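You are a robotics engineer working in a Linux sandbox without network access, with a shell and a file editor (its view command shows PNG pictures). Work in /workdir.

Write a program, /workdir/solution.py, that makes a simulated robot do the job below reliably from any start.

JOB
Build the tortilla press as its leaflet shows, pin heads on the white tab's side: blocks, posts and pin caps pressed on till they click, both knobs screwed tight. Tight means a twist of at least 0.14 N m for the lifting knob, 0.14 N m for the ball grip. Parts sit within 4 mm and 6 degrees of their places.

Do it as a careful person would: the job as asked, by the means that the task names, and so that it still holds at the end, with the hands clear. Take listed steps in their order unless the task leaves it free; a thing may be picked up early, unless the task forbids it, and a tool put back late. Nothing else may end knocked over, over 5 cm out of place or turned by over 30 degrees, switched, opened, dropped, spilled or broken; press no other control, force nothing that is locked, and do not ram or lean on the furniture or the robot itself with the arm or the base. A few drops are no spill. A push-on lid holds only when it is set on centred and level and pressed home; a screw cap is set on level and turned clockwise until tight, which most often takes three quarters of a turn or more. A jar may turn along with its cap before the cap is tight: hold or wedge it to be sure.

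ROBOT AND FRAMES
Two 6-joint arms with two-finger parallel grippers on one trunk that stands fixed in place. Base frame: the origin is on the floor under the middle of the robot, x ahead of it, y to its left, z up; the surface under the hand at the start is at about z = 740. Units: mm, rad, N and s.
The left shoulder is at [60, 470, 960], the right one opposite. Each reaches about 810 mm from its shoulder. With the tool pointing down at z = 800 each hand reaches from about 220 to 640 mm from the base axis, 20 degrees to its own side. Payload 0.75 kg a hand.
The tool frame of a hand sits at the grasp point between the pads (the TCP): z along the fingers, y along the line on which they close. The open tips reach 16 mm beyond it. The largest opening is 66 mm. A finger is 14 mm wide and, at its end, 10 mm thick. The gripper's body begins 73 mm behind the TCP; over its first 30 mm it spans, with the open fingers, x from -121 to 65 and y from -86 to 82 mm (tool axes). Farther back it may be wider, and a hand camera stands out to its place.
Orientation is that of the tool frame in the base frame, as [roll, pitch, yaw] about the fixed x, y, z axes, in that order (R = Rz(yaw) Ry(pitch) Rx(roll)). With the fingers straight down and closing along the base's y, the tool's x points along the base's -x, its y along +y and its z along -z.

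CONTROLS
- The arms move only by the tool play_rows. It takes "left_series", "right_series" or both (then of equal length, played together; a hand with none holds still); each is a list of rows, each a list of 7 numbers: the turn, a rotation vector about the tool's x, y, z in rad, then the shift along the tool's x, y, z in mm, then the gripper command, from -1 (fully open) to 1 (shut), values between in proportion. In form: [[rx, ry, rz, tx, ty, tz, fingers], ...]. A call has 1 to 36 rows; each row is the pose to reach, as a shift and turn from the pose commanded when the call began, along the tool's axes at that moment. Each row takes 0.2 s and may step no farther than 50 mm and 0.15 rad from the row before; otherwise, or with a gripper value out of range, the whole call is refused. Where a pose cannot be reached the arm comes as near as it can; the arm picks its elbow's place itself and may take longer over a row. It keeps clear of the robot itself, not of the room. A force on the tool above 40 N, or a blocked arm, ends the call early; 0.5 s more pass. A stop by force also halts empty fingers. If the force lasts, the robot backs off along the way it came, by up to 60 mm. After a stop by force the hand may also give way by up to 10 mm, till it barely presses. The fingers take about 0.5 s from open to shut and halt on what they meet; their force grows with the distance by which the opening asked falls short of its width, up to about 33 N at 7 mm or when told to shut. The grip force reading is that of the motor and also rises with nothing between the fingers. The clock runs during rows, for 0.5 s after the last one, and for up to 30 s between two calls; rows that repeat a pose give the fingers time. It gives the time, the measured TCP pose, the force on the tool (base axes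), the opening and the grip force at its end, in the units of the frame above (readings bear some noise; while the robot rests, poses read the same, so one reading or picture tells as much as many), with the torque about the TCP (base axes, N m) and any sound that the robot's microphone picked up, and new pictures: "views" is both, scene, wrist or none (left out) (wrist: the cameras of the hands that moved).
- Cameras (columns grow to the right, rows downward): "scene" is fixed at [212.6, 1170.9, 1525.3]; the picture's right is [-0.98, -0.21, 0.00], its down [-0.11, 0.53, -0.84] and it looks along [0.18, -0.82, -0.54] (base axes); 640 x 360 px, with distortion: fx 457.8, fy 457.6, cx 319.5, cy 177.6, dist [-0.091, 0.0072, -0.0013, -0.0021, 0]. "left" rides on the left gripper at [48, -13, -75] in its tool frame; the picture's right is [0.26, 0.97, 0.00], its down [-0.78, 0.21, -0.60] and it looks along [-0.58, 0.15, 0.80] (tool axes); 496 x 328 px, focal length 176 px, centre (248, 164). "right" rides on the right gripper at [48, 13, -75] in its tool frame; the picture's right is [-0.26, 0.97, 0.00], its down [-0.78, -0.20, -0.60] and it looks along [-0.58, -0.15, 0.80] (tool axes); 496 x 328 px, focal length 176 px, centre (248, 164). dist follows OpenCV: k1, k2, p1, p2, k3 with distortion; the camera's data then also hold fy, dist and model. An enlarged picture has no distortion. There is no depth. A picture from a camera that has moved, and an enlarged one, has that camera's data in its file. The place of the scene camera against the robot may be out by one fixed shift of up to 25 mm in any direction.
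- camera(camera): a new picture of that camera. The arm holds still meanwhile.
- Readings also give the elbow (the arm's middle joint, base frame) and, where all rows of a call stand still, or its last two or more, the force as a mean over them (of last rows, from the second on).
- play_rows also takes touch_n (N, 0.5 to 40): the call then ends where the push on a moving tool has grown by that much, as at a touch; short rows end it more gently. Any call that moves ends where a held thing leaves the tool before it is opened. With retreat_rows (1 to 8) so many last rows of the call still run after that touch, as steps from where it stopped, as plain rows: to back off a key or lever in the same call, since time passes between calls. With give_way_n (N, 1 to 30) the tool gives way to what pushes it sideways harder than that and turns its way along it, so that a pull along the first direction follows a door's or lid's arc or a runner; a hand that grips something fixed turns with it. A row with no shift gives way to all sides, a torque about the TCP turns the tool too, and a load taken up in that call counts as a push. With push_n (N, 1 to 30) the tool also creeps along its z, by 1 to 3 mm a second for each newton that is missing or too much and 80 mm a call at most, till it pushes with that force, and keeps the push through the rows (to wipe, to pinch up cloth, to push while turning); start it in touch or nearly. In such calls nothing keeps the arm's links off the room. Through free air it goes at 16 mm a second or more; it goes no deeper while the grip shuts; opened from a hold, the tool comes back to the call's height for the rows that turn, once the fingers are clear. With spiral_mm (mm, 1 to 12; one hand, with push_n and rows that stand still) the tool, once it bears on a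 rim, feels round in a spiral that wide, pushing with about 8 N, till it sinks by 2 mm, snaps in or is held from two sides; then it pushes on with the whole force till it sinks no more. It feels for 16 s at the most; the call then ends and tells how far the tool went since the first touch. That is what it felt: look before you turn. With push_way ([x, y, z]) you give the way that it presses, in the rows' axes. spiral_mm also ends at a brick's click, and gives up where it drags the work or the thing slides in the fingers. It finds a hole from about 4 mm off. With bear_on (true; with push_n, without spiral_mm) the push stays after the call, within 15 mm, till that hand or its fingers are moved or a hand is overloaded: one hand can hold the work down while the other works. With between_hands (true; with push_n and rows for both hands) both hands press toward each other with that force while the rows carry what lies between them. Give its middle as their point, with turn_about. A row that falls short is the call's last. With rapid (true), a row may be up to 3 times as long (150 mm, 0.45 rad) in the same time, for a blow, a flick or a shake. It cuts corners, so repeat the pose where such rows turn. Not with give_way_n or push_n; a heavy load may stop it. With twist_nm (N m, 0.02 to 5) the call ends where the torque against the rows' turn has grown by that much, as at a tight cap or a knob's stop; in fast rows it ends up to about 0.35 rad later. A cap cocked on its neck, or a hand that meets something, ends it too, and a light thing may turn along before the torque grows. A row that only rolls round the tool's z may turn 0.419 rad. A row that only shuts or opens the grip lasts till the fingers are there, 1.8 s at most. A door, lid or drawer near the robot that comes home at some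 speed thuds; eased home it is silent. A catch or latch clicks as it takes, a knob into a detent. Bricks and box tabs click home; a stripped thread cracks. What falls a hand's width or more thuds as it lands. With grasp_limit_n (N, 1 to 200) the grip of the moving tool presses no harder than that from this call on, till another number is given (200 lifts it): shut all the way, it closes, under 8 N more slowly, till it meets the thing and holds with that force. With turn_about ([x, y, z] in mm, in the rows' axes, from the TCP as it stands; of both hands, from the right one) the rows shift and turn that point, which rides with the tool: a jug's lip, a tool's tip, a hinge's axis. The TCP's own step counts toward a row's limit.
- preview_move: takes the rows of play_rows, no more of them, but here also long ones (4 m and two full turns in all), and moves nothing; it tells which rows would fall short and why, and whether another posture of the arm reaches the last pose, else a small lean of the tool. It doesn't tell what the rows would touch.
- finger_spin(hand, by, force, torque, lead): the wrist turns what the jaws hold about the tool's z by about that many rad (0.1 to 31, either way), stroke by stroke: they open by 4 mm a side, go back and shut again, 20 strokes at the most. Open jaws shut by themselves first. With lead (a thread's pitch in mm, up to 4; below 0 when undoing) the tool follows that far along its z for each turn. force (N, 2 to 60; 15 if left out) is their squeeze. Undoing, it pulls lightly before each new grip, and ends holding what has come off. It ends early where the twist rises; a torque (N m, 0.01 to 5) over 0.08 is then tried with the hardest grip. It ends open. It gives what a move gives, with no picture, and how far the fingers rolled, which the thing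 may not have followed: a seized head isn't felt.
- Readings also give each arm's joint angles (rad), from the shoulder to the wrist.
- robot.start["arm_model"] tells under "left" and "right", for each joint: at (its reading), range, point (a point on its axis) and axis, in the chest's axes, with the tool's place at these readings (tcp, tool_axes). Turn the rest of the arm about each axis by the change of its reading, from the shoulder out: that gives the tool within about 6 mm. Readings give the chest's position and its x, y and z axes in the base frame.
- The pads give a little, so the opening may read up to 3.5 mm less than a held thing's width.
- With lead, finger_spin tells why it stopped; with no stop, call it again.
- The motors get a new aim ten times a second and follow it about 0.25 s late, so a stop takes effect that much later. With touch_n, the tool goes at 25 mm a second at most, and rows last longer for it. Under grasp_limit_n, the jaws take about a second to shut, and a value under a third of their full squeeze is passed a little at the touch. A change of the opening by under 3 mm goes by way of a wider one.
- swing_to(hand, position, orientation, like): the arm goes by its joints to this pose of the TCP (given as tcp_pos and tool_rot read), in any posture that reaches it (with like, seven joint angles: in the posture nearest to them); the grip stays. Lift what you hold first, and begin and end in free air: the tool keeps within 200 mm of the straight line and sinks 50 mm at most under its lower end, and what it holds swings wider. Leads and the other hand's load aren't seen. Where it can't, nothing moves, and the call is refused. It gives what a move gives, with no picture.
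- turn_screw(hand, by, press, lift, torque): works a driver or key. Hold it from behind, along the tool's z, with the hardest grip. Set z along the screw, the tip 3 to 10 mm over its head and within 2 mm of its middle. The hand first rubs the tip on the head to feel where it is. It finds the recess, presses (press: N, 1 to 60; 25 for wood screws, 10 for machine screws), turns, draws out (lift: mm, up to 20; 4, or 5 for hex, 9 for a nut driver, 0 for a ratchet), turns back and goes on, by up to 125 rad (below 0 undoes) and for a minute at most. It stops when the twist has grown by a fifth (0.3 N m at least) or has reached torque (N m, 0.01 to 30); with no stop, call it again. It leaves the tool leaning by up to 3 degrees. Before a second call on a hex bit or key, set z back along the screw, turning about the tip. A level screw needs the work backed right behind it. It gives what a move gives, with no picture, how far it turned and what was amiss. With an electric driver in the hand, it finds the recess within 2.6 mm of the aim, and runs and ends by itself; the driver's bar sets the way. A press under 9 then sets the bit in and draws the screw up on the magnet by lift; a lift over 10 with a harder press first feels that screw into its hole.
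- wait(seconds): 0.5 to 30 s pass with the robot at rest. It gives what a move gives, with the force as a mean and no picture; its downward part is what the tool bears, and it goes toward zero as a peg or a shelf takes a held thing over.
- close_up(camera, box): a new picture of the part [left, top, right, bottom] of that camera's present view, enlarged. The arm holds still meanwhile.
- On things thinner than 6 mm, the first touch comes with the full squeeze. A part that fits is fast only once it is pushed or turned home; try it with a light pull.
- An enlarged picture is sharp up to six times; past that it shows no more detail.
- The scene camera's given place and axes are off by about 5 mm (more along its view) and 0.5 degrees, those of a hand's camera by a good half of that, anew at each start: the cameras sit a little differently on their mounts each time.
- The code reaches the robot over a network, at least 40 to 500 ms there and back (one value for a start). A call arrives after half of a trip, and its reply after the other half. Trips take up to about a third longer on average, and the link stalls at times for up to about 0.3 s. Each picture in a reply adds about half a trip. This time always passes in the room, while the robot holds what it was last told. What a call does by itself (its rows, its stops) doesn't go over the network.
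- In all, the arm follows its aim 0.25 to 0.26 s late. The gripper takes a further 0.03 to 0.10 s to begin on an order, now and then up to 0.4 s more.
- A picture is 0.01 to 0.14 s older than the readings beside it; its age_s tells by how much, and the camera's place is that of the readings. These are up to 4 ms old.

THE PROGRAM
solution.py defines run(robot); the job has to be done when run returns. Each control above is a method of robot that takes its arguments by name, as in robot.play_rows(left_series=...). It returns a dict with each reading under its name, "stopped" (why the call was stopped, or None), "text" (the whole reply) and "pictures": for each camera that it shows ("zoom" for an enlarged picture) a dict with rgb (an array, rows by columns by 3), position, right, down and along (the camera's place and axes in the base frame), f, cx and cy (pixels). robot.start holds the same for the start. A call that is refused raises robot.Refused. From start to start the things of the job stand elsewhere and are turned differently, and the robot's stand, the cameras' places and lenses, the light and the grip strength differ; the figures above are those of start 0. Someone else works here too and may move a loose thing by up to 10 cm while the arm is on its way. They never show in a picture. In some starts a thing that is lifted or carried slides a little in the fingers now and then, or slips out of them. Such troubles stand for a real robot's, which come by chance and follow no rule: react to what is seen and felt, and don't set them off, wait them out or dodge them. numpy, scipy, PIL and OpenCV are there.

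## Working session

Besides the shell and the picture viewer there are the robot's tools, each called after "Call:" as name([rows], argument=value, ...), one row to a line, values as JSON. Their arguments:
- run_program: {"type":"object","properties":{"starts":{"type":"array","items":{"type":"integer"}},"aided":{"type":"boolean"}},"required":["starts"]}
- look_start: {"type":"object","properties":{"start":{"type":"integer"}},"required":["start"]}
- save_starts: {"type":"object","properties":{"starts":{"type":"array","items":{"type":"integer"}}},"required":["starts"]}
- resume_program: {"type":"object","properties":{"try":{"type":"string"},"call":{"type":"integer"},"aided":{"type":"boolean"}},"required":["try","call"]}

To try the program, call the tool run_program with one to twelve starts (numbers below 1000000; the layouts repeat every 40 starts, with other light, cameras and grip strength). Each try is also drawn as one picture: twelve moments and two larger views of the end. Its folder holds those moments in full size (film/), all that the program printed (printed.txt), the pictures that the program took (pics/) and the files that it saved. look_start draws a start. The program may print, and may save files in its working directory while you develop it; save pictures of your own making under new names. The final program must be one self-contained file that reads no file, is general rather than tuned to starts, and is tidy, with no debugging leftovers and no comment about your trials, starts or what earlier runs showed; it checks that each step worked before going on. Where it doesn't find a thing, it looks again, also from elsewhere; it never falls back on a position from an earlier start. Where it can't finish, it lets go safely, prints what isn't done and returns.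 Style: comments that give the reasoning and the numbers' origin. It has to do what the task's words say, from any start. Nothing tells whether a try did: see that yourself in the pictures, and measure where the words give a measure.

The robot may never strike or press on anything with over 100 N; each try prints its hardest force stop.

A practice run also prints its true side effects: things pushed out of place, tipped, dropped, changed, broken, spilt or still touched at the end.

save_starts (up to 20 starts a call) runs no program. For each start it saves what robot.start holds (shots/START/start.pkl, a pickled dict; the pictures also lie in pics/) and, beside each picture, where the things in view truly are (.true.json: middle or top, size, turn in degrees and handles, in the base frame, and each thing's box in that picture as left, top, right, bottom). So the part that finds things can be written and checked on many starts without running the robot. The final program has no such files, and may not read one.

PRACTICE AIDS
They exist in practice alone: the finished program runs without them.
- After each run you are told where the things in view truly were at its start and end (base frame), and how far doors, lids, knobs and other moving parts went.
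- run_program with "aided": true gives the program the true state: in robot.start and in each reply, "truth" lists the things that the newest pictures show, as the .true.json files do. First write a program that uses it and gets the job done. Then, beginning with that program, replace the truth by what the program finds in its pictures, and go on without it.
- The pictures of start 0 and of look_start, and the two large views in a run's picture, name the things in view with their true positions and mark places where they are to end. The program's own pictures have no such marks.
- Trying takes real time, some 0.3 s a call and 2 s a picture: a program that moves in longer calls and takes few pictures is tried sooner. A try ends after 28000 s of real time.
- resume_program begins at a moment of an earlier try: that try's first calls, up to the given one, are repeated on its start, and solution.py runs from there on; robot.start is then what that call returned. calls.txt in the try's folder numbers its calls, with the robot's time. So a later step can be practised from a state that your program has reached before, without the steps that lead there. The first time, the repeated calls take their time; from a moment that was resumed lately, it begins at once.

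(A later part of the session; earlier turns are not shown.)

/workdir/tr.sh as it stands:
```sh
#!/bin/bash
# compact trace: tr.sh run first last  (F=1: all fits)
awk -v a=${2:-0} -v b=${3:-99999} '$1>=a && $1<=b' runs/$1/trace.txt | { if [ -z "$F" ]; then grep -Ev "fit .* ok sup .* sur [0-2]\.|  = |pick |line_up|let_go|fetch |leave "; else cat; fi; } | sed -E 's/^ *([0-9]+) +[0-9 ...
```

```bash
cd /workdir; cat src/k_job.py
```

```text
# ----------------------------------------------------------------------------------------------
# The job, in the leaflet's order
# ----------------------------------------------------------------------------------------------
FIRM = 22.0      # in N. Blocks and posts click at 4 to 12 N; a hand presses with nearly 4 N for each mm.
LET_GO = 18.0    # once its tip is in the last hole, a held pin binds; it is let go so many mm short of home


class Job:
    def __init__(self, robot):
        self.world = World(robot)
        self.hands, self.finder, self.link = Hands(self.world), Finder(self.world), self.world.link
        self.planner, self.base = self.hands.planner, self.finder.base
        # The parts that have clicked home, by their seat; pins that are home and knobs that are tight.
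        self.uprights, self.caps, self.fast = {}, {}, set()
        self.surveyed = self.pressed = self.straight = self.upset = False
        self.lost, self.slides = [], 0

    def to_do(self):
        """The steps that are not done yet: what each is called, its method and its arguments."""
        steps = [(self.surveyed, "find the parts", self.survey)]
        steps += [(k in self.uprights, f"press {kind} {k % 2 + 1} on", self.upright, k) for k, (kind, _) in enumerate(UPRIGHT_SEATS)]
        steps += [(self.fitted("disc"), "lay the disc in", self.disc),
                  (self.fitted("plate"), "lay the plate on", self.plate),
                  (self.fitted("long pin") in self.fast, "push the long pin in", self.pin, "plate"),
                  (self.fitted("knob") in self.fast, "screw the lifting knob tight", self.knob, "knob", "plate"),
                  (self.fitted("lever"), "lay the lever between the posts", self.lever),
                  (self.fitted("short pin") in self.fast, "push the short pin in", self.pin, "lever")]
        steps += [(len(self.caps) > k, f"press cap {k + 1} on", self.cap) for k in range(2)]
        steps += [(self.fitted("ball") in self.fast, "screw the ball grip tight", self.knob, "ball", "lever"),
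                  (self.pressed and not self.clicks_short(), "make sure of the blocks and posts", self.press_again),
                  (self.straight, "set plate and lever straight", self.finish)]
        return [step for done, *step in steps if not done]

    def run(self):
        failures = collections.Counter()
        while self.to_do():
            name, step, *arguments = self.to_do()[0]
            if failures[name] >= 8:
                break
            try:
                if self.upset:
                    self.recover()
                elif self.clicks_short():
                    self.press_again()
                else:
                    step(*arguments)
            except Exception as trouble:
                print(f"{name}: {trouble}")
                failures[name] += 1
                self.upset, lost = True, getattr(trouble, "lost", None)
                self.lost += [lost] * (lost not in (None, *self.lost))
                for arm in self.world.arms:
                    arm.setbacks += [arm.pose] * int(arm.pose[2, 3] < TABLE + 150)

    def stand_clear(self):
        for arm in sorted(self.world.arms, key=lambda arm: arm.pose[2, 3]):
            try:
                self.hands.withdraw(arm)
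                if arm.load:
                    self.hands.set_down(arm, self.planner.aside(arm, []))
                self.world.park(arm)
            except Exception as trouble:
                print(f"clearing the {arm.side} hand: {trouble}")

    def survey(self):
        self.finder.survey()
        self.surveyed = True

    # Getting over troubles
    def recover(self):
        """Frees both hands and finds out where everything is now."""
        world, hands = self.world, self.hands
        for arm in world.arms:
            hands.withdraw(arm)
        for arm in world.arms:
            if arm.load:
                hands.see_load(arm)
                # What isn't where it was may be anywhere within 100 mm.
                hands.set_down(arm, self.planner.aside(arm, [(thing.middle, thing.shape.reach + 100) for thing in self.lost]))
        while self.lost:
            thing = self.lost[0]
            if thing in world.things and not self.pinned(thing) and not self.look_again(thing):
                self.fast.discard(thing)
                self.caps = {kind: cap for kind, cap in self.caps.items() if cap is not thing}
                self.finder.lose(thing)
            self.lost.pop(0)
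        if self.surveyed:
            self.finder.search(fallen=True)
            self.review()
        self.upset = False

    def look_again(self, thing):
        """Whether a thing shows near its old place from some other side. What was dropped may lie
        any way, and is searched for anew."""
        lowest = apply(thing.pose, thing.shape.corners)[:, 2].min()
        for heading in (0, 110, -110) if thing.holder or lowest < TABLE + 5 else ():
            arm = self.world.overlook(thing.middle, 130 + thing.shape.reach, self.world.arms, heading)
            thing.loosen([3, 3, 1], [0.5, 0.5, 3])
            if arm and thing.holder:
                self.hands.see_work(arm, thing.holder, touched=True)
            if arm and self.world.see(arm, thing):
                return True
            if not thing.holder:
                break
        return False

    def review(self):
        """Looks at the press from above: at how plate and lever lie on it, and whether a pin that has
        no cap yet has crept out."""
        self.mount()
        arm = self.world.overlook(self.base.middle + 30 * Z, 240, self.world.arms)
        if arm is None:
            raise Trouble("no camera gets above the press")
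        self.hands.see_work(arm, self.base, touched=True)
        for part in filter(None, map(self.fitted, HINGED)):
            # One that is pinned and doesn't show is taken to be askew.
            for pose in [part.place.value] + [HINGED[part.kind].seat @ swung(part.kind, degrees) for degrees in (0, 3)]:
                lay(part, pose)
                shake(part)
                if self.world.see(arm, part):
                    break
            else:
                if not self.pinned(part):
                    raise Trouble(f"the {part.kind} is not where it was", lost=part)
        for pin in [pin for pin in self.fast if pin.kind in PIN_LENGTH and pin.kind not in self.caps]:
            if self.gap_at_head(arm, pin) > 4:
                self.fast.remove(pin)
        return arm

    def gap_at_head(self, arm, pin):
        """How far a pin on the press is from home; nan if it doesn't show anywhere along its holes."""
        world, seat, slack = self.world, PIN_SEATS[pin.kind], spread_of([0.5, 0.3, 4], [0.4, 0.5, 0.1])
        places = [seat @ shift(0, 0.8, -gap) for gap in range(1, 50, 8)]

        def found_near(place):
            """A few edges fit anywhere, also where the head would be sunk in the wood."""
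            pin.place.reset(place, slack)
            return world.see(arm, pin) and (inv(seat) @ pin.place.value)[2, 3] < 2.5

        if not found_near(places[0]):
            pin.place.reset(places[0], slack)
            poses = [self.base.pose @ place for place in places]
            picture = arm.shoot(np.vstack([apply(pose, pin.shape.corners) for pose in poses]), 5)
            _, fit = world.best_of(arm, pin, pin.shape, picture, [(pose, world.expect(arm, pin)[2]) for pose in poses])
            along = (inv(poses[0]) @ arm.eye @ fit.pose)[2, 3]
            if fit.support < least_support(pin) or not found_near(places[0] @ shift(z=along)):
                pin.place.reset(places[0], slack)
                return np.nan
        return -(inv(seat) @ pin.place.value)[2, 3]

    def clicks_short(self):
        return self.link.clicks < len(self.uprights) + len(self.caps)

    def mount(self):
        """Blocks and posts count as pieces of the base and help to find it, unless one may be loose."""
        parts, self.base.shape = list(self.uprights.values()), SHAPES["base"]
        self.world.things = [thing for thing in self.world.things if thing not in parts] + parts * self.clicks_short()
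        for part in parts * (not self.clicks_short()):
            self.base.shape = self.base.shape.joined(part.shape, part.place.value)

    def press_again(self):
        """Presses on posts and blocks till what has popped loose is back, or at the end on each of them,
        since the microphone can miss a pop. The posts come first: a knock has most leverage on them."""
        hands, world, link, popped = self.hands, self.world, self.link, self.clicks_short()
        for k in (1 + popped) * sorted(self.uprights, reverse=True):
            part, seat, arm = self.uprights[k], self.uprights[k].place.value, self.review()
            part.place.reset(seat, spread_of([0.5, 0.5, 3], [2, 6, 2]))
            if popped and not (self.pinned(part) or world.see(arm, part)) and world.in_sight(arm, part) > 120:
                del self.uprights[k]
                part.ride_on(None)
                raise Trouble(f"a {part.kind} has come off", lost=part)
            part.place.reset(seat, 0 * np.eye(6))
            try:
                prod = self.planner.prod(part, part.pose, world.arms)
            except Trouble:
                continue
            past, before = hands.reach(prod, self.base, -Z), link.snaps
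            for distance in (4, 7):
                if link.snaps == before and prod.arm.force[2] < FIRM:
                    prod.arm.glide(past(distance), 20)
            hands.rise(prod.arm)
            if popped and not self.clicks_short():
                break
        if popped or not self.clicks_short():
            unexplained, link.clicks = self.clicks_short(), len(self.uprights) + len(self.caps)
            self.pressed, arm = not popped, self.review()
            for cap in self.caps.values() if unexplained else ():
                hands.spot(arm, cap)

    # The parts
    def loose(self, kind):
        """The parts of a kind that are not on the press yet, the nearest first."""
        parts = [part for part in self.world.all(kind) if part.root is not self.base]
        return sorted(parts, key=lambda part: np.linalg.norm(part.middle - self.base.middle))

    def fitted(self, kind):
        return next((part for part in self.world.all(kind) if part.root is self.base), None)

    def pinned(self, part):
        """Whether a pin or its thread keeps a part on the press."""
        pin = {"plate": "long pin", "block": "long pin", "lever": "short pin", "post": "short pin"}.get(part.kind)
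        return self.fitted(pin) is not None or part.turned > 2 * np.pi

    def bring(self, kind, host, seat):
        part = self.loose(kind)[0]
        return self.hands.fetch(part, host, self.planner.puts(part, host.pose @ seat, 40 * Z))

    def offset(self, kind, point):
        """How far a point of the plate or the lever is from its place."""
        return apply(inv(HINGED[kind].seat) @ self.fitted(kind).place.value, point) - point

    # Steps 2 to 4, and 7
    def upright(self, k):
        hands, base, (kind, seat) = self.hands, self.base, UPRIGHT_SEATS[k]
        arm, seat = self.bring(kind, base, seat)
        fitting, before, down = Fitting(arm, base, seat, DOWEL), self.link.snaps, False
        hands.line_up(fitting)
        try:
            hands.enter(fitting, 6)
            for short in (-4.5, -7.5):
                if self.link.snaps == before and arm.force[2] < FIRM:
                    arm.glide(fitting.tool(short), 20)
            if self.link.snaps == before:
                hands.look_at(fitting, touched=True)
                # The microphone can miss a click. The count is one short then, so all are pressed again.
                down = fitting.short() < 2 and arm.force[2] > 18
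        finally:
            if arm.load and (down or self.link.snaps > before):
                self.uprights[k], fitting.part.holder, arm.held, arm.load = fitting.part, base, None, None
                fitting.part.place.reset(seat, 0 * np.eye(6))
                self.mount()
        if k not in self.uprights:
            raise Trouble(f"the {kind} doesn't click home")
        arm.set_fingers(arm.gap + 8)
        hands.rise(arm)

    def disc(self):
        hands, base = self.hands, self.base
        arm, seat = self.bring("disc", base, DISC_SEAT)
        fitting = Fitting(arm, base, seat, 3)
        hands.line_up(fitting)
        arm.close_in(fitting.tool(7), fitting.way, 0.9, fitting.nose, tries=4)
        arm.glide(fitting.tool(-1), 20)
        # The recess is only 1.3 mm wider than the disc: rubbed round in it, the disc drops in.
        hands.rub(fitting, 9 * [-1.5], ring(2.2, 8)[:, :2])
        hands.leave(fitting)
        if np.linalg.norm(fitting.miss()[:2]) > 2.5:
            fitting.part.ride_on(None)
            raise Trouble("the disc is not in its recess")

    def plate(self):
        hands, base = self.hands, self.base
        arm, seat = self.bring("plate", base, PLATE_SEAT)
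        # The plate's back edge is only 4 mm from the blocks, so it comes down farther from them.
        fitting = Fitting(arm, base, seat, 24, HINGED["plate"].hole)
        fitting.aside = np.array([-14.0, 0])
        hands.line_up(fitting, 45)
        fitting.aside = np.array([-1.5, 0])
        hands.enter(fitting, 8, (3, 1.5), sway=2.5)
        hands.lay_down(fitting)

    def lever(self):
        hands, base = self.hands, self.base
        self.straighten("plate", 2.5)
        arm, seat = self.bring("lever", base, LEVER_SEAT)
        fitting = Fitting(arm, base, seat, 25, HINGED["lever"].hole)
        hands.line_up(fitting)
        hands.enter(fitting, 10, (3, 1))
        hands.lay_down(fitting)

    def straighten(self, kind, across, along=np.inf):
        """Brings the tail of the plate or the lever within so many mm of its place across the press,
        and its hole along the press. Fingers that are far from the hole set it straightest."""
        part, (_, hole, tail, _) = self.fitted(kind), HINGED[kind]
        for _ in range(3):
            off = self.offset(kind, hole)[0]
            if abs(off) < along and abs(self.offset(kind, tail)[1]) < across:
                return
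            take = cheapest(Hold(take.cost - take.grip.cost / 2 + 200 / abs(take.grip.pose[0, 3] - hole[0]), take.arm, take.grip)
                            for take in self.planner.takes(part))
            if take.arm is None:
                raise Trouble(f"no hand can take hold of the {kind}")
            self.hands.centre(part, take, -off * (abs(off) > along / 2))

    # Steps 5 and 8
    def pin(self, hinged):
        kind = HINGED[hinged].pin
        if not self.fitted(kind):
            tasks = self.threading("long pin") + self.crowning("knob", "plate") + self.threading("short pin")
            if self.slide_press(tasks):
                return
            # The pin's tip is chamfered by 1.3 mm and has 0.85 mm of play in each hole.
            self.straighten(hinged, 5, 1.6)
            self.thread(tasks[0], self.offset(hinged, HINGED[hinged].hole)[0])
        if not self.clicks_short():
            self.push_home(self.fitted(kind))
            self.review()
            self.fast.add(self.fitted(kind))

    def threading(self, kind):
        """The task of leading a pin in, if that is still to do. The hand has to be as far out as the
        pin is long. That is at the end of its reach if the tab faces away."""
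        seat, before = PIN_SEATS[kind] @ shift(z=-LET_GO), (LET_GO - PIN_LENGTH[kind] - 8) * Y
        return [Placing(self.planner, pin, seat, before) for pin in self.loose(kind)]

    def thread(self, task, offset):
        """Leads a pin through its three holes. offset is how far the middle one lies off along x."""
        hands, base, pin = self.hands, self.base, task.part
        home, length = PIN_SEATS[pin.kind], PIN_LENGTH[pin.kind]
        arm, seat = hands.fetch(pin, base, task.puts(base.pose))
        fitting = Fitting(arm, base, seat @ shift(z=LET_GO), length, (0, 0, length), Z)
        hands.line_up(fitting)
        hands.enter(fitting, 8, (2, 2))
        aside, wiggles = fitting.aside, list(ring(1.8, 7, 0, 14 * np.pi / 3)[:, :2])
        middle, short = np.clip(offset, -0.8, 0.8) * seat[0, :2], fitting.short()

        def leave():
            pin.holder = base
            pin.place.reset(home @ shift(0, 0.8, -short), spread_of([0.5, 0.3, 2], [0.4, 0.5, 0.1]))

        def goal():
            """If something has popped loose, the tip stays 3 mm short of the last hole, or it might push it over."""
            return 29.0 if self.clicks_short() else LET_GO

        try:
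            while short > goal() + 3:
                arm.glide(fitting.tool(max(short - 11, goal())), 20)
                self.mount()
                hands.see_work(arm, base, touched=True)
                before, short = short, fitting.short()
                fitting.aside = (aside + middle) * short / length
                if short > max(before - 5, goal() + 3):
                    if not wiggles:
                        raise Trouble(f"the {pin.kind} sticks")
                    fitting.aside = fitting.aside + wiggles.pop()
                    arm.glide(fitting.tool(short + 4), 20)
                    short = fitting.short()
        except Trouble:
            # A pin that slips from the fingers now stays in its holes.
            if not arm.held:
                leave()
            raise
        # A finger that brushed the head on its way up would lift a loose post off its dowels.
        obstacles = self.world.obstacles(arm, [pin])
        hands.let_go(arm, base, next((room for room in (18, 12) if nearest(hand(17 + room), arm.pose, obstacles, 3) >= 3), 6))
        leave()
        hands.rise(arm)

    def push_home(self, pin):
        """With the shut fingers, and gently: 3 N sideways can pop a post off."""
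        hands, base, seat = self.hands, self.base, PIN_SEATS[pin.kind]
        for tries in range(4):
            short = -(inv(seat) @ pin.place.value)[2, 3]
            prod = self.planner.prod(pin, base.pose @ seat, self.world.arms)
            prod.pose = prod.pose @ shift(z=-short)
            arm, past = prod.arm, hands.reach(prod, base, Y)
            # In steps of 7 mm at the most, so that a post that pops loose is not pushed over.
            for depth in np.linspace(0, short + 0.5 + tries, max(int(short / 7), 0) + 2)[1:]:
                arm.glide(past(depth), 20)
                if self.clicks_short():
                    break
            arm.glide(past(min(depth, short) - 12))
            pin.place.value = seat @ shift(z=min(depth - short, 0))
            hands.rise(arm, 40)
            arm.opening = 50.0
            hands.rise(arm, 20)
            if self.find_pin(arm, pin) < 2.5:
                return
            if self.clicks_short():
                raise Trouble(f"the {pin.kind} has popped a block or post loose")
        raise Trouble(f"the {pin.kind} doesn't go home")

    def find_pin(self, arm, pin):
        """The gap at a pin's head, seen from where the hand is or else from other sides."""
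        head = apply(self.base.pose @ PIN_SEATS[pin.kind], -HEAD * Z)
        others = (self.world.overlook(head, 170, self.world.arms, heading) for heading in (0, 110, -110))
        for arm in filter(None, itertools.chain([arm], others)):
            self.hands.see_work(arm, self.base, touched=True)
            gap = self.gap_at_head(arm, pin)
            if np.isfinite(gap):
                return gap
        pin.ride_on(None)
        raise Trouble(f"the {pin.kind} is not in its holes", lost=pin)

    # Steps 6 and 10
    def knob(self, kind, hinged):
        hands, host, seat, height = self.hands, self.fitted(hinged), shift(*STUDS[kind]), PITCH * THREADS[kind]
        if not self.fitted(kind):
            if self.slide_press(self.crowning(kind, hinged) + self.threading("short pin")):
                return
            if kind == "knob":
                # Askew, the plate would leave the fingers no room beside the posts.
                self.straighten(hinged, 3.5)
            arm, turned = self.bring(kind, host, seat)
            fitting = Fitting(arm, host, turned, STUD)
            hands.line_up(fitting)
            hands.enter(fitting, 6)
            # It stays on only if it bears on the thread's start when it is let go.
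            for past in (1.5, 2.5, 3.5):
                arm.glide(fitting.tool(height - past), 20)
                if fitting.short() > height - past + 1.2 and arm.force[2] > 5:
                    break
            hands.let_go(arm, host, 9)
            fitting.part.turned = 0.0
            hands.rise(arm)
            shake(host)
        part = self.fitted(kind)
        part.place.reset(seat @ shift(z=max(height - PITCH * part.turned / (2 * np.pi), 0)), spread_of([0.3, 0.3, 1.5], 0.1))
        try:
            arm = hands.screw(part)
        finally:
            shake(host)
        part.place.reset(seat @ shift(z=1), spread_of([0.3, 0.3, 2.5], 0.1))
        hands.rise(arm)
        hands.see_work(arm, host, touched=True)
        hands.spot(arm, part)
        if part.place.value[2, 3] > seat[2, 3] + 3:
            raise Trouble(f"the {kind} is stiff but not down")
        self.fast.add(part)
        self.review()

    def crowning(self, kind, hinged):
        """The task of setting a knob on its stud, if that is still to do."""
        return [Placing(self.planner, part, HINGED[hinged].seat @ shift(*STUDS[kind]), 40 * Z) for part in self.loose(kind)]

    # Step 9
    def slide_press(self, tasks):
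        """Slides the press to where the hands can do the first of these tasks, and tells whether it did.
        That shakes its parts, so the step begins anew. After two slides it is tried as the press stands."""
        plan = self.planner.slide(self.base, tasks) if self.slides < 2 else None
        self.slides = self.slides + 1 if plan else 0
        if plan is None:
            return False
        legs, hemmed_in = plan
        way = np.concatenate([way for _, way in legs])
        rims = np.vstack([apply(pose, PRESS_RIM[:, :3]) for pose in way])
        fingers_on_way = [(hand(0), pose @ prod.grip.pose) for prods, leg in legs for pose in leg for prod in prods]
        with self.base.supposed_at(way[-1]):
            puts = {task.part: task.puts(way[-1]) for task in tasks}
        for part in [part for kind in GRIPS for part in self.loose(kind)]:
            room = min(self.world.distances([part])(rims).min(), gap_between(part.shape, part.pose, fingers_on_way, 15))
            if part in hemmed_in or room < 15 and not part.holder:
                self.hands.move_aside(part, self.base, puts.get(part, []), [(pose[:3, 3], 185) for pose in way[::4]])
        for prods, leg in legs:
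            for prod in prods:
                prod.pose = self.base.pose
            self.hands.slide(self.base, prods, leg)
            self.review()
        if np.linalg.norm(difference(self.base.pose, way[-1]) * [1, 1, 0, 0, 0, 150]) < 15:
            self.slides = 2
        return True

    def cap(self):
        hands, base, cap = self.hands, self.base, self.loose("cap")[0]
        # Askew, they would leave the fingers no room beside the long pin's end.
        self.straighten("plate", 3.5)
        self.straighten("lever", 4.5)
        # The pin that lies best between the arms comes first.
        pins = sorted((self.fitted(kind) for kind in PIN_LENGTH if kind not in self.caps), key=lambda pin: abs(pin.middle[1]))
        tasks = [Capping(self.planner, pin, part) for pin, part in zip(pins, self.loose("cap"))]
        if self.slide_press(tasks + self.crowning("ball", "lever")):
            return
        pin, kind = pins[0], pins[0].kind
        clicks = self.link.most = self.link.clicks
        arm, seat = hands.fetch(cap, base, tasks[0].puts(base.pose))
        # The pin lies 0.8 mm under the holes' middle. The cap goes 9 mm onto it, but the pin can give way
        # by 2.5 mm: the other hand stays that far from its head, or it would pop the post off.
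        fitting, on = Fitting(arm, base, moved(seat, -0.8 * Z), 9 - 2.5), False
        hands.line_up(fitting)
        prod = self.planner.prod(pin, base.pose @ PIN_SEATS[kind], [self.world.other(arm)], [(hand(21), fitting.tool(0))])
        backer, past = prod.arm, hands.reach(prod, base, Y, alone=False)
        try:
            backer.glide(past(-2.5), 20)
            hands.enter(fitting, 5, (1.6, 1.6))
            on = self.pinch(fitting, backer, past, clicks)
        finally:
            # Drawn off again, a cap that may be on would take the pin and the post along.
            if arm.load and (on or self.link.most > clicks):
                self.caps[kind] = cap
                cap.holder, arm.held, arm.load = base, None, None
                cap.place.reset(fitting.seat, spread_of(0.7, 0.5))
                arm.set_fingers(arm.gap + 6)
            backer.glide(past(-14))
            hands.rise(backer)
        if kind not in self.caps:
            raise Trouble(f"the cap doesn't click onto the {kind}")
        hands.rise(arm)

    def pinch(self, fitting, backer, past, clicks):
        """Both hands lean on the pin harder and harder, till there are more clicks than before. Tells
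        whether the cap is on. Till it clicks, mostly under 4 N, it stands 4 mm farther out; the hands
        share that, so that neither cap nor head bears on the wood."""
        arm, link, snaps, ahead, out = fitting.arm, self.link, self.link.snaps, -1.5, 0.0
        for force in (2, 3, 4, 6, 9, 13, 17, 21):
            # After a pop, a snap may be the post's, so the cap gets enough to be sure.
            if link.most > clicks or link.snaps > snaps and force > 13:
                break
            link.play({arm: arm.leaning(fitting.tool(1), force * fitting.way),
                       backer: backer.leaning(past(ahead), -force * fitting.way, yielding=True)})
            out = (backer.pose - past(0))[:3, 3] @ fitting.way
            ahead = min(ahead + np.clip(0.7 * (out - 2), -1.5, 1.5), 1.5)
        # If no click was heard, the hands' distance tells: it is 9 mm more with the cap stuck on the pin's tip.
        on = link.snaps > snaps or fitting.short() + out < 5
        link.play({each: each.leaning(each.pose, 0 * X, yielding=True) for each in (arm, backer)})
        return on

    def finish(self):
        """Plate and lever can swing by some degrees on their pins. The lever lies on the plate, so
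        it is set straight last."""
        for kind in HINGED:
            self.review()
            self.straighten(kind, 2.5)
        self.review()
        for kind in HINGED:
            if abs(self.offset(kind, HINGED[kind].tail)[1]) > 3.5:
                raise Trouble(f"the {kind} doesn't stay straight")
        self.straight = True


def run(robot):
    job = Job(robot)
    try:
        job.run()
    finally:
        job.stand_clear()
    if job.link.cracked:
        print("Something cracked on the way.")
    print("Not done: " + "; ".join(name for name, *_ in job.to_do()) if job.to_do() else "The tortilla press is built.")
```

```bash
cd /workdir; W=220 ./tr.sh 039_start56 521 735 | head -230
```

```text
521 fit lever ok sup 0.85 sur 3.5 det 0.00 n 207 d [0.3 -0 -3.9] [0.2 0.1 0.7]
521 left lever hole [-0 1.7] tail [-0 -0.2]
521 #### step pin lever
521 slide_press (Placing)
521 slide base8 (Placing)
521 plan short pin20 6.1 right width 17 0.5/24 > 0.4/20 [336.3 6 748.5] False cpu 0.4
521 straighten lever 5 1.60
521 thread Placing -0.02
521 plan short pin20 6.1 right width 17 0.5/24 > 0.4/20 [336.3 6 748.5] False cpu 0.4
521 grasp short pin20 Hold
521 travel left [330 440 1010]
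522 travel right [495.8 -15 824.5]
526 close_in right [495.9 -15.6 792.2] None 1.6/1.6/0.1 [-1.4 0.8 -1.6] F [-2.7 -3 1.5]
528 close_in right [496.1 -15.5 792.2] None 0.5/1.0/0.4 [0.4 -0.3 -1] F [-0.2 -0.1 2.2]
529 glide right [496.1 -15.5 769.2] left [1.8 1.7 4] F [-7.1 -10 3] 
530 fingers right 0 gap 15.8
531 glide right [494.3 -17 794.7] left [1.9 1.8 3.5] F [4.2 4.6 -6.3] 
532 set_down right [336.3 6 748.5]
532 travel right [323.2 1.8 781.9]
535 close_in right [323.2 1.8 764.9] None 1.3/-0.6/0.3 [0.1 -1.3 0.6] F [0.8 0.5 2.4]
536 glide right [323.2 1.8 755.9] left [0.2 -0.6 -1.7] F [-1.8 -4.2 5.7] 
537 fingers right 27.5 gap 27.9
538 glide right [323.1 2.4 813.1] left [0.3 -1.5 -0.8] F [2.3 4.1 -5.7] 
539 plan short pin20 4.4 left width 17 0.4/4 > 2.0/0 [347.2 124.2 812.6] cpu 0.2
539 grasp short pin20 Hold
539 travel right [330 -440 1010]
540 travel left [329 4.3 813.6]
543 close_in left [328.7 3.9 781.7] None 0.7/-0.1/0.3 [0.2 -0.7 0.1] F [2.6 -0.9 2.4]
545 close_in left [328.9 3.9 781.4] None 0.9/-0.4/0.3 [-0.7 -0.6 0.4] F [0.6 -2.1 2.8]
546 glide left [328.9 3.9 758.4] left [1.2 -0.6 -0.1] F [-2.6 5 5.6] 
547 fingers left 0 gap 15.6
548 glide left [328 3.7 788] left [1.9 -2.2 2.1] F [4.3 -6.3 -4.3] 
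549 travel left [284.6 124.2 847]
553 close_in left [284.8 124.2 821.6] None 0.7/1.4/0.4 [1.4 0 0.7] F [-6 6.8 0.5]
555 enter Fitting 8 (2 2)
556 close_in left [289.9 124.1 821.3] None 0.2/-0.0/0.2 [-0 0 -0.2] F [-3.8 5.9 1.1]
557 glide left [300.9 124.1 821.2] left [-0.5 -0.1 0.7] F [-3.4 4.3 0.8] miss [0 0.6 -55.5] turn [0 0.1 0.1]
559 glide left [312.3 124.3 820.8] left [0.4 -0.1 -0.2] F [-5.4 6.7 1] miss [-0.2 -0.2 -44.9] turn [0.3 -0.1 0.1]
561 > play_rows {} heard: pop
561 glide left [322.6 124.2 820.8] left [0.8 0.1 -0.2] F [-5.6 5.8 -0.1] miss [-0.2 -0.1 -35.3] turn [0.1 -0.2 0.1]
563 glide left [328 124.2 820.9] left [1.8 0.5 0.2] F [-5.8 6.4 -0.5] miss [0.5 0.2 -30.8] turn [0.1 0.1 0.2]
565 fingers left 33.6 gap 34.1
566 glide left [327.9 124.6 870.9] left [-0.9 -1.6 1.1] F [0.5 -0.1 -5.5] 
566 press_again 
566 review 
566 overlook [392.79 215.89 787.87] 240 (left right)
566 travel left [384.3 228.7 948.1]
570 fit lever FAIL sup 0.38 sur 1.8 det 0.78 n 342 d [-2.3 -6.2 0.4] [0.2 0 2.5]
571 fit lever FAIL sup 0.40 sur 3.0 det 0.74 n 333 d [-3.6 -8 -2] [-0 0.1 1.7]
572 fit lever FAIL sup 0.40 sur 2.8 det 0.75 n 327 d [-3.9 -2.5 -2.1] [-0 0.1 -1.4]
572 gap_at_head left long pin19
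573 fit long pin ok sup 0.85 sur 3.0 det 0.65 n 54 d [-0.4 3.9 -0.7] [1 0.4 -0]
573 reviewed plate hole [1 -0.9] tail [1 0.7] lever hole [0 0] tail [0.3 -10.6] base [392.9 215.9] -90.2
573 reach Hold base8 [-0 -0 -1]
573 travel left [374.3 124.4 885]
575 fit base FAIL sup 0.54 sur 3.9 det 0.00 n 153 d [-2.3 1.5 4.8] [0.2 0.1 -0]
576 fit base FAIL sup 0.47 sur 0.4 det 0.00 n 143 d [-0 0.6 -0.5] [0 -0 -0.6]
577 fit base FAIL sup 0.49 sur 3.0 det 0.00 n 159 d [-4.9 -0.4 4.1] [0 -0.1 1.1]
577 !! Trouble('the base is not where it was') 
577 !! Trouble('the base is not where it was') 
577 recover 
577 withdraw left
578 glide left [375.4 126.2 943.6] left [-0.1 -0.2 1.4] F [0.5 -0.3 -4.2] 
578 withdraw right
578 look_again base8
578 overlook [393.02 215.99 757.86] 266.71 (left right) 0
578 travel left [378.5 228.8 944.1]
580 search fallen=True
580 review 
580 overlook [392.92 215.91 787.82] 240 (left right)
580 travel left [384.4 228.7 948]
584 fit lever FAIL sup 0.40 sur 2.6 det 0.78 n 327 d [-3.8 -2.7 -1.4] [0 0.2 -1.4]
585 fit lever FAIL sup 0.40 sur 2.9 det 0.76 n 334 d [-3.5 -8.4 -1.5] [0 0.2 1.6]
586 fit lever FAIL sup 0.40 sur 2.5 det 0.77 n 325 d [-3.7 -2.7 -1.4] [0 0.1 -1.4]
586 gap_at_head left long pin19
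587 reviewed plate hole [1.1 -0.5] tail [1.1 1.1] lever hole [0 0] tail [0.3 -10.6] base [393.4 215.5] -90.2
587 press_again 
587 review 
587 overlook [393.59 215.47 787.27] 240 (left right)
587 travel left [385.1 228.3 947.5]
591 fit lever FAIL sup 0.39 sur 2.7 det 0.75 n 327 d [-4 -2.9 -1.4] [0 0.1 -1.3]
592 fit lever FAIL sup 0.40 sur 3.0 det 0.78 n 335 d [-3.7 -8.6 -1.4] [0 0.1 1.6]
593 fit lever FAIL sup 0.40 sur 2.6 det 0.76 n 326 d [-3.9 -2.9 -1.4] [0 0.1 -1.3]
593 gap_at_head left long pin19
594 reviewed plate hole [0.7 -1] tail [0.7 0.5] lever hole [0 0] tail [0.3 -10.6] base [393.5 215.2] -90.1
594 reach Hold base8 [-0 -0 -1]
594 travel left [375.9 123.4 884.4]
596 fit base FAIL sup 0.56 sur 3.0 det 0.00 n 149 d [-2.5 0.2 3.8] [0.1 0.2 -0]
597 fit base FAIL sup 0.54 sur 1.8 det 0.00 n 169 d [-4.2 -4.7 0.7] [-0 -0.2 2.5]
598 fit base FAIL sup 0.54 sur 3.2 det 0.00 n 34 d [-40.7 7.2 0.1] [0 0.1 -4.1]
598 !! Trouble('the base is not where it was') 
598 !! Trouble('the base is not where it was') 
598 recover 
598 withdraw left
599 glide left [378.3 125.5 944] left [0 -0.4 0.8] F [0.8 -0.7 -5.9] 
599 withdraw right
599 look_again base8
599 overlook [393.72 215.25 757.32] 266.71 (left right) 0
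599 travel left [379.2 228 943.6]
601 search fallen=True
601 review 
601 overlook [393.05 215.77 787.39] 240 (left right)
601 travel left [384.5 228.6 947.6]
605 fit lever FAIL sup 0.40 sur 2.7 det 0.74 n 326 d [-4 -2.9 -1.4] [-0 0.2 -1.4]
606 fit lever FAIL sup 0.40 sur 3.0 det 0.78 n 337 d [-3.8 -8.6 -1.5] [0 0.2 1.6]
607 fit lever FAIL sup 0.40 sur 2.7 det 0.77 n 327 d [-4 -2.9 -1.5] [0 0.2 -1.4]
607 gap_at_head left long pin19
608 reviewed plate hole [0.8 -0.6] tail [0.8 0.9] lever hole [0 0] tail [0.3 -10.6] base [393.3 215.5] -90.2
608 press_again 
608 review 
608 overlook [393.5 215.54 787.04] 240 (left right)
608 travel left [385 228.3 947.3]
612 fit lever FAIL sup 0.40 sur 2.8 det 0.75 n 327 d [-4 -3.3 -1.4] [0.1 0.1 -1.5]
613 fit lever FAIL sup 0.39 sur 3.1 det 0.76 n 336 d [-3.7 -8.9 -1.5] [0.1 0.1 1.5]
614 fit lever FAIL sup 0.40 sur 2.8 det 0.77 n 326 d [-4 -3.3 -1.4] [0 0.1 -1.4]
614 gap_at_head left long pin19
615 reviewed plate hole [0.7 -1.2] tail [0.7 0.1] lever hole [0 0] tail [0.3 -10.6] base [393.1 215.5] -90.1
615 reach Hold base8 [-0 -0 -1]
615 travel left [375.8 123.9 884.5]
618 close_in left [375.8 124.5 855.1] None 1.4/0.1/0.4 [-1.2 -0.8 -0.1] F [-0.5 2.1 2.3]
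620 close_in left [375.8 124.5 854.2] None 1.3/1.2/0.5 [-1.3 -0.4 -1.1] F [1.7 -1.1 3.5]
621 glide left [375.6 124.4 839.2] left [-1 0.1 -5.2] F [1.7 -0.9 14.2] 
622 glide left [375.5 124.4 836.2] left [-1.1 0.1 -8.1] F [-1.5 2 18.5] 
623 glide left [376.7 124.2 894.2] left [0.6 -0.1 0.6] F [0.5 -0.4 -4.7] 
623 review 
623 overlook [393.6 215.71 787.46] 240 (left right)
623 travel left [385.1 228.5 947.7]
627 fit lever FAIL sup 0.39 sur 2.8 det 0.73 n 326 d [-4.1 -3.2 -1.5] [0 0.1 -1.5]
628 fit lever FAIL sup 0.39 sur 3.1 det 0.67 n 335 d [-3.9 -8.8 -1.5] [0.1 0.1 1.5]
629 fit lever FAIL sup 0.38 sur 1.6 det 0.77 n 330 d [-2.9 -1 0.7] [0.2 0 -0]
629 gap_at_head left long pin19
630 reviewed plate hole [0.7 -0.8] tail [0.7 0.7] lever hole [0 0] tail [0.3 -10.6] base [393.6 215.4] -90.1
630 reach Hold base8 [-0 -0 -1]
630 travel left [414.2 124.2 884.5]
633 close_in left [413.9 124.4 854.6] None 1.5/0.8/0.3 [1.1 1 -0.8] F [0.6 0.7 2.6]
635 close_in left [413.9 124.3 853.5] None 0.2/-1.2/0.3 [0.2 -0.1 1.2] F [-3.6 3.7 0.8]
636 glide left [413.7 124.2 838.5] left [-0.7 0.2 -1.1] F [2.1 -2.1 3.5] 
637 glide left [413.6 124.2 835.5] left [-0.7 0.6 -2.3] F [1.7 -1.5 4.2] 
638 glide left [414.3 123.6 887.8] left [-0.1 -0 1.2] F [1 0.1 -5.5] 
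638 review 
638 overlook [393.65 215.65 787.4] 240 (left right)
638 travel left [385.2 228.4 947.6]
642 fit lever ok sup 0.88 sur 4.2 det 0.64 n 339 d [-3.6 6.1 0.1] [0.1 -0.2 3.8]
642 gap_at_head left long pin19
643 reviewed plate hole [0.7 -1.2] tail [0.6 -0.2] lever hole [-4.4 12.5] tail [-3 -11.1] base [393.7 215.6] -90.1
643 reach Hold base8 [-0 -0 -1]
643 travel left [361.1 306 853.9]
646 close_in left [361 306 816.8] None 0.3/-0.2/0.2 [-0.3 0 0.2] F [1.1 -0.7 2.9]
648 close_in left [361.1 305.9 815.9] None 1.0/-0.4/0.3 [0.9 0.2 0.4] F [0.8 -1.7 2.4]
649 glide left [360.8 305.8 800.9] left [-0.3 1 -4.6] F [-5.8 0.7 17.9] 
650 glide left [360.8 305.8 797.9] left [-0.9 1.3 -7.4] F [-10.4 3.6 28.3] 
651 glide left [361.6 304.4 855.3] left [-0.1 1.1 -1] F [0.5 0.3 -6.2] 
651 review 
651 overlook [394.2 215.76 787.43] 240 (left right)
651 travel left [385.7 228.5 947.6]
655 gap_at_head left long pin19
656 reviewed plate hole [1 -1.1] tail [0.9 0.1] lever hole [-2.5 13.8] tail [-1.6 -5.7] base [393 215.5] -90.1
656 reach Hold base8 [-0 -0 -1]
656 travel left [426.9 308.1 852.1]
659 close_in left [426.6 308.2 815.1] None 1.8/0.9/0.5 [-1.4 -1.1 -0.9] F [1.8 -0.1 3.2]
661 close_in left [426.5 308.2 814.1] None 0.1/0.2/0.4 [-0.1 0 -0.2] F [-1.1 0.4 2.1]
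662 glide left [426.3 308.1 799.1] left [-0.6 -0.6 -6.1] F [0.2 0.9 16.9] 
663 glide left [426.3 308.1 796.1] left [-0.7 -0.6 -9] F [-0.3 0.8 20.9] 
664 glide left [427 308.7 855.1] left [0 -1 0.8] F [-0.6 -1.3 -5.3] 
664 review 
664 overlook [393.06 215.8 787.4] 240 (left right)
664 travel left [384.6 228.6 947.6]
668 gap_at_head left long pin19
669 reviewed plate hole [1 -0.9] tail [1 0.2] lever hole [-2.3 14] tail [-1.3 -5.5] base [392.6 215.6] -90.1
669 reach Hold base8 [-0 -0 -1]
669 travel left [375 124.6 885.2]
672 close_in left [375.2 124.7 855.2] None 0.1/0.3/0.6 [-0.1 0.1 -0.3] F [-0.2 0.3 2.7]
674 close_in left [375.3 124.7 854.2] None 0.8/-0.6/0.4 [0.7 0.5 0.6] F [-2.1 1.8 1.2]
675 glide left [375.1 124.6 839.2] left [-0.2 0.7 -5.3] F [0.8 -0.5 13.2] 
676 glide left [375.1 124.6 836.2] left [-0.3 0.7 -8.3] F [-0.8 1.6 17.1] 
677 glide left [375.3 123.9 894.5] left [-0.1 0.4 -0.5] F [1.9 -1 -5.1] 
677 review 
677 overlook [393.21 215.83 787.4] 240 (left right)
677 travel left [384.7 228.6 947.6]
681 gap_at_head left long pin19
682 reviewed plate hole [0.9 -1.2] tail [0.9 0] lever hole [-2.6 14] tail [-1.7 -5.6] base [392.8 215.8] -90.2
682 reach Hold base8 [-0 -0 -1]
682 travel left [413 122.4 885.5]
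685 close_in left [413.2 122.6 855.5] None 0.7/1.9/0.5 [-0.7 -0.1 -1.9] F [1.4 -0.8 3.7]
687 close_in left [413.1 122.6 854.5] None 0.2/-0.7/0.1 [-0.1 -0.2 0.7] F [-2.5 2.2 2.1]
688 glide left [412.9 122.4 839.5] left [0.3 0.5 -1.1] F [1.7 -1.4 2.9] 
689 glide left [412.9 122.4 836.5] left [0.8 0.7 -0.8] F [2.4 -3.1 2.9] 
690 glide left [412.1 121.7 887.2] left [0 -0.7 -0] F [0 0.6 -5.7] 
690 review 
690 overlook [393.18 216.16 787.37] 240 (left right)
690 travel left [384.7 228.9 947.6]
694 gap_at_head left long pin19
695 reviewed plate hole [0.9 -1.1] tail [0.9 0.1] lever hole [-2.6 13.6] tail [-1.9 -3.8] base [393 215.7] -90.1
695 reach Hold base8 [-0 -0 -1]
695 travel left [360.1 306.2 853.6]
698 close_in left [360.4 306.2 816.6] None 1.2/-0.6/0.4 [-0.9 -0.7 0.6] F [2.5 0 3.5]
700 close_in left [360.5 306.1 815.6] None 1.0/-0.1/0.3 [-0.4 0.9 0.1] F [1 0.2 2.9]
701 glide left [360.3 305.9 800.6] left [-0.1 0.6 -4.8] F [-5 2 18.4] 
702 glide left [360.3 305.9 797.6] left [-0.4 0.5 -7.6] F [-9.6 3.2 27.5] 
703 glide left [360.7 305.4 855.3] left [0.2 0.1 0.2] F [0 1 -6.2] 
703 review 
703 overlook [393.71 215.82 787.38] 240 (left right)
703 travel left [385.3 228.6 947.5]
707 gap_at_head left long pin19
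708 reviewed plate hole [1 -1] tail [1 0.3] lever hole [-2.7 13.6] tail [-2.1 -0.8] base [392.9 215.6] -90.2
708 reach Hold base8 [-0 -0 -1]
708 travel left [426.5 308.2 852.1]
711 close_in left [426.3 308.3 815.1] None 0.6/1.3/0.6 [0.1 0.6 -1.3] F [0.8 -0.4 3.4]
713 close_in left [426.2 308.3 814.1] None 1.1/-0.2/0.2 [-0.8 0.7 0.2] F [-0.7 -0.1 3]
714 glide left [426 308.1 799.1] left [-0.8 -0.3 -6.1] F [0.7 0.6 18.2] 
715 glide left [426 308.1 796.1] left [-0.9 -0.3 -9] F [-2.3 0.7 22.2] 
716 glide left [426.9 308.4 855.1] left [-0 0.3 -0.1] F [-1.4 0.1 -5.3] 
716 review 
716 overlook [393.2 216.07 814] 240 (left right)
716 travel left [384.7 228.8 974.1]
720 gap_at_head left long pin19
721 reviewed plate hole [1 -1] tail [1 0.3] lever hole [-2.8 14] tail [-2.2 -0.8] base [392.2 215.1] -90.2
721 #### step pin lever
721 push_home short pin20
721 reach Hold base8 [0 1 0]
721 travel left [298.7 124.3 854.4]
724 close_in left [299.4 124.1 824.3] None 0.3/0.2/0.3 [0.2 -0.3 -0.1] F [-4.9 6.5 0.8]
726 close_in left [300.6 124 824.3] None 0.8/0.3/0.2 [0.3 -0.2 -0.7] F [-4.6 6.8 1]
727 glide left [317.9 123.9 824.1] left [2.5 2.1 0.4] F [-7.2 7 1.6] 
728 glide left [324.2 123.9 824] left [7.3 4.3 0.2] F [-9 6.3 2.3] 
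729 > play_rows {} heard: pop
729 glide left [330.5 123.9 824] left [10 7 -0.5] F [-5.7 2.1 5.1] 
730 glide left [318.5 123.9 824.1] left [1.1 1.8 0.2] F [5.4 -7.9 -2.8] 
731 glide left [317.4 122.1 863.9] left [-0.4 -0.4 0.8] F [1 -1.4 -5.2] 
732 glide left [317.8 122.5 883.2] left [-0.2 0 0.3] F [0.1 -0.5 -5] 
```

```bash
cd /workdir; ls runs/039_start56/ov | awk -F_ '$1>=515 && $1<=575' | tr '\n' ' '; F=1 W=250 ./tr.sh 039_start56 505 566 | grep -v 'travel\|close_in' | head -90
```

```text
0516_base.jpg 0520_base.jpg 0521_lever.jpg 0524_rest.jpg 0525_shortpin.jpg 0527_shortpin.jpg 0532_shortpin.jpg 0534_shortpin.jpg 0539_shortpin.jpg 0542_shortpin.jpg 0544_shortpin.jpg 0549_shortpin.jpg 0551_base.jpg 0552_shortpin.jpg 0554_base.jpg 0555_shortpin.jpg 0558_base.jpg 0560_base.jpg 0562_base.jpg 0564_base.jpg 0568_base.jpg 0569_plate.jpg 0570_lever.jpg 0571_lever.jpg 0572_lever.jpg 0573_longpin.jpg 0575_base.jpg 505 fit lever ok sup 0.90 sur 0.5 det 0.00 n 384 d [0.1 -0 0.2] [-0.2 0.1 0]
507 fit base ok sup 0.89 sur 1.4 det 0.85 n 53 d [1.1 0.1 0.3] [0.2 -0.2 0.1]
508 fit lever ok sup 0.94 sur 0.9 det 0.00 n 384 d [0.2 0 -0.5] [0.1 -0.1 -0]
508 enter Fitting 10 (3 1)
510 glide left [393 200.1 838.9] left [0.8 0.4 -0] F [1.1 0.1 2.2] miss [0.3 -0.9 14.7] turn [-0.2 0.2 -0]
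511 fit base ok sup 0.86 sur 1.0 det 0.83 n 104 d [-0.5 -0.6 0.3] [0 -0.2 0.3]
512 fit lever ok sup 0.85 sur 2.2 det 0.00 n 379 d [-0.4 -0.1 0.4] [-0.4 0.1 -0.4]
512 lay_down Fitting
513 glide left [392.4 200.3 822.3] left [-0.1 0.5 -0.8] F [0.4 -1.3 6] miss [0.4 -0 -1.2] turn [-0.2 0.3 -0]
514 fit base ok sup 0.82 sur 1.2 det 0.79 n 174 d [0.8 -0.4 -0.1] [0.1 0 0.7]
516 fit base ok sup 0.83 sur 1.1 det 0.80 n 152 d [-1.3 -0.2 0.6] [-0 -0 -0.1]
516 let_go left base8
517 fingers left 27.0 gap 27.1
518 glide left [391.6 199.9 871.7] left [1.6 0.2 1.6] F [0.3 -0.5 -5.7] 
519 glide left [390 199.7 920.1] left [1.9 -0.2 1.1] F [0.9 -1.7 -6.1] 
520 fit base ok sup 0.85 sur 1.2 det 0.77 n 310 d [0.4 0.9 0.2] [0 0.1 -0.8]
521 fit lever ok sup 0.85 sur 3.5 det 0.00 n 207 d [0.3 -0 -3.9] [0.2 0.1 0.7]
521 left lever hole [-0 1.7] tail [-0 -0.2]
521 #### step pin lever
521 slide_press (Placing)
521 slide base8 (Placing)
521 plan short pin20 6.1 right width 17 0.5/24 > 0.4/20 [336.3 6 748.5] False cpu 0.4
521 = False
521 straighten lever 5 1.60
521 thread Placing -0.02
521 plan short pin20 6.1 right width 17 0.5/24 > 0.4/20 [336.3 6 748.5] False cpu 0.4
521 grasp short pin20 Hold
524 fit rest ok sup 0.79 sur 0.8 det 0.78 n 400 d [0.2 -0.8 0.2] [-0.1 -0 0.1]
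525 fit short pin ok sup 0.85 sur 1.0 det 0.80 n 216 d [0.6 0.8 0.7] [0.3 0 0.2]
527 fit short pin ok sup 0.89 sur 0.6 det 0.86 n 208 d [0.1 0 0.5] [0.2 0 -0.1]
529 glide right [496.1 -15.5 769.2] left [1.8 1.7 4] F [-7.1 -10 3] 
530 fingers right 0 gap 15.8
531 glide right [494.3 -17 794.7] left [1.9 1.8 3.5] F [4.2 4.6 -6.3] 
532 fit short pin ok sup 0.84 sur 0.9 det 0.80 n 161 d [-0.1 0 0.5] [0.4 -0.9 -0.1]
532 set_down right [336.3 6 748.5]
534 fit short pin ok sup 0.90 sur 0.3 det 0.84 n 161 d [0 0 0] [-0 -0.3 0]
536 glide right [323.2 1.8 755.9] left [0.2 -0.6 -1.7] F [-1.8 -4.2 5.7] 
536 let_go right room=12
537 fingers right 27.5 gap 27.9
538 glide right [323.1 2.4 813.1] left [0.3 -1.5 -0.8] F [2.3 4.1 -5.7] 
539 fit short pin ok sup 0.64 sur 0.6 det 0.59 n 177 d [-0.1 0.9 0.1] [0.3 -0 0.3]
539 plan short pin20 4.4 left width 17 0.4/4 > 2.0/0 [347.2 124.2 812.6] cpu 0.2
539 grasp short pin20 Hold
542 fit short pin ok sup 0.50 sur 1.6 det 0.46 n 199 d [0.3 -0.4 -0.8] [-0 -1.7 0.1]
544 fit short pin ok sup 0.57 sur 1.4 det 0.54 n 212 d [0.3 1.2 0.7] [0.1 0.6 -0.1]
546 glide left [328.9 3.9 758.4] left [1.2 -0.6 -0.1] F [-2.6 5 5.6] 
547 fingers left 0 gap 15.6
548 glide left [328 3.7 788] left [1.9 -2.2 2.1] F [4.3 -6.3 -4.3] 
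549 fit short pin ok sup 0.83 sur 1.3 det 0.78 n 185 d [-0.1 -1 -0.4] [-0.7 0.8 0]
549 line_up Fitting
551 fit base ok sup 0.76 sur 1.8 det 0.67 n 220 d [1.1 1 0.7] [0.1 -0.3 -0.2]
552 fit short pin ok sup 0.85 sur 1.9 det 0.81 n 187 d [-0 -0.2 -0.4] [-3.1 -0.3 -0.1]
554 fit base ok sup 0.77 sur 1.1 det 0.74 n 182 d [0.4 0.2 0.2] [-0.1 -0.1 -0]
555 fit short pin ok sup 0.83 sur 0.7 det 0.81 n 193 d [-0 -0.3 -0.2] [-0.8 -0.1 -0.1]
555 enter Fitting 8 (2 2)
557 glide left [300.9 124.1 821.2] left [-0.5 -0.1 0.7] F [-3.4 4.3 0.8] miss [0 0.6 -55.5] turn [0 0.1 0.1]
558 fit base ok sup 0.80 sur 0.5 det 0.70 n 300 d [-0.1 -0.1 -0.1] [-0 -0.1 -0]
559 glide left [312.3 124.3 820.8] left [0.4 -0.1 -0.2] F [-5.4 6.7 1] miss [-0.2 -0.2 -44.9] turn [0.3 -0.1 0.1]
560 fit base ok sup 0.79 sur 0.5 det 0.70 n 329 d [0.2 0.2 0.1] [-0 -0 -0]
561 > play_rows {} heard: pop
561 glide left [322.6 124.2 820.8] left [0.8 0.1 -0.2] F [-5.6 5.8 -0.1] miss [-0.2 -0.1 -35.3] turn [0.1 -0.2 0.1]
562 fit base ok sup 0.87 sur 0.3 det 0.00 n 218 d [-0.1 -0.2 -0.1] [-0 -0 0.1]
563 glide left [328 124.2 820.9] left [1.8 0.5 0.2] F [-5.8 6.4 -0.5] miss [0.5 0.2 -30.8] turn [0.1 0.1 0.2]
564 fit base ok sup 0.89 sur 0.3 det 0.00 n 219 d [-0 0.3 -0.2] [-0 -0 -0]
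564 let_go left base8 18
565 fingers left 33.6 gap 34.1
566 glide left [327.9 124.6 870.9] left [-0.9 -1.6 1.1] F [0.5 -0.1 -5.5] 
566 press_again 
566 review 
566 overlook [392.79 215.89 787.87] 240 (left right)
```

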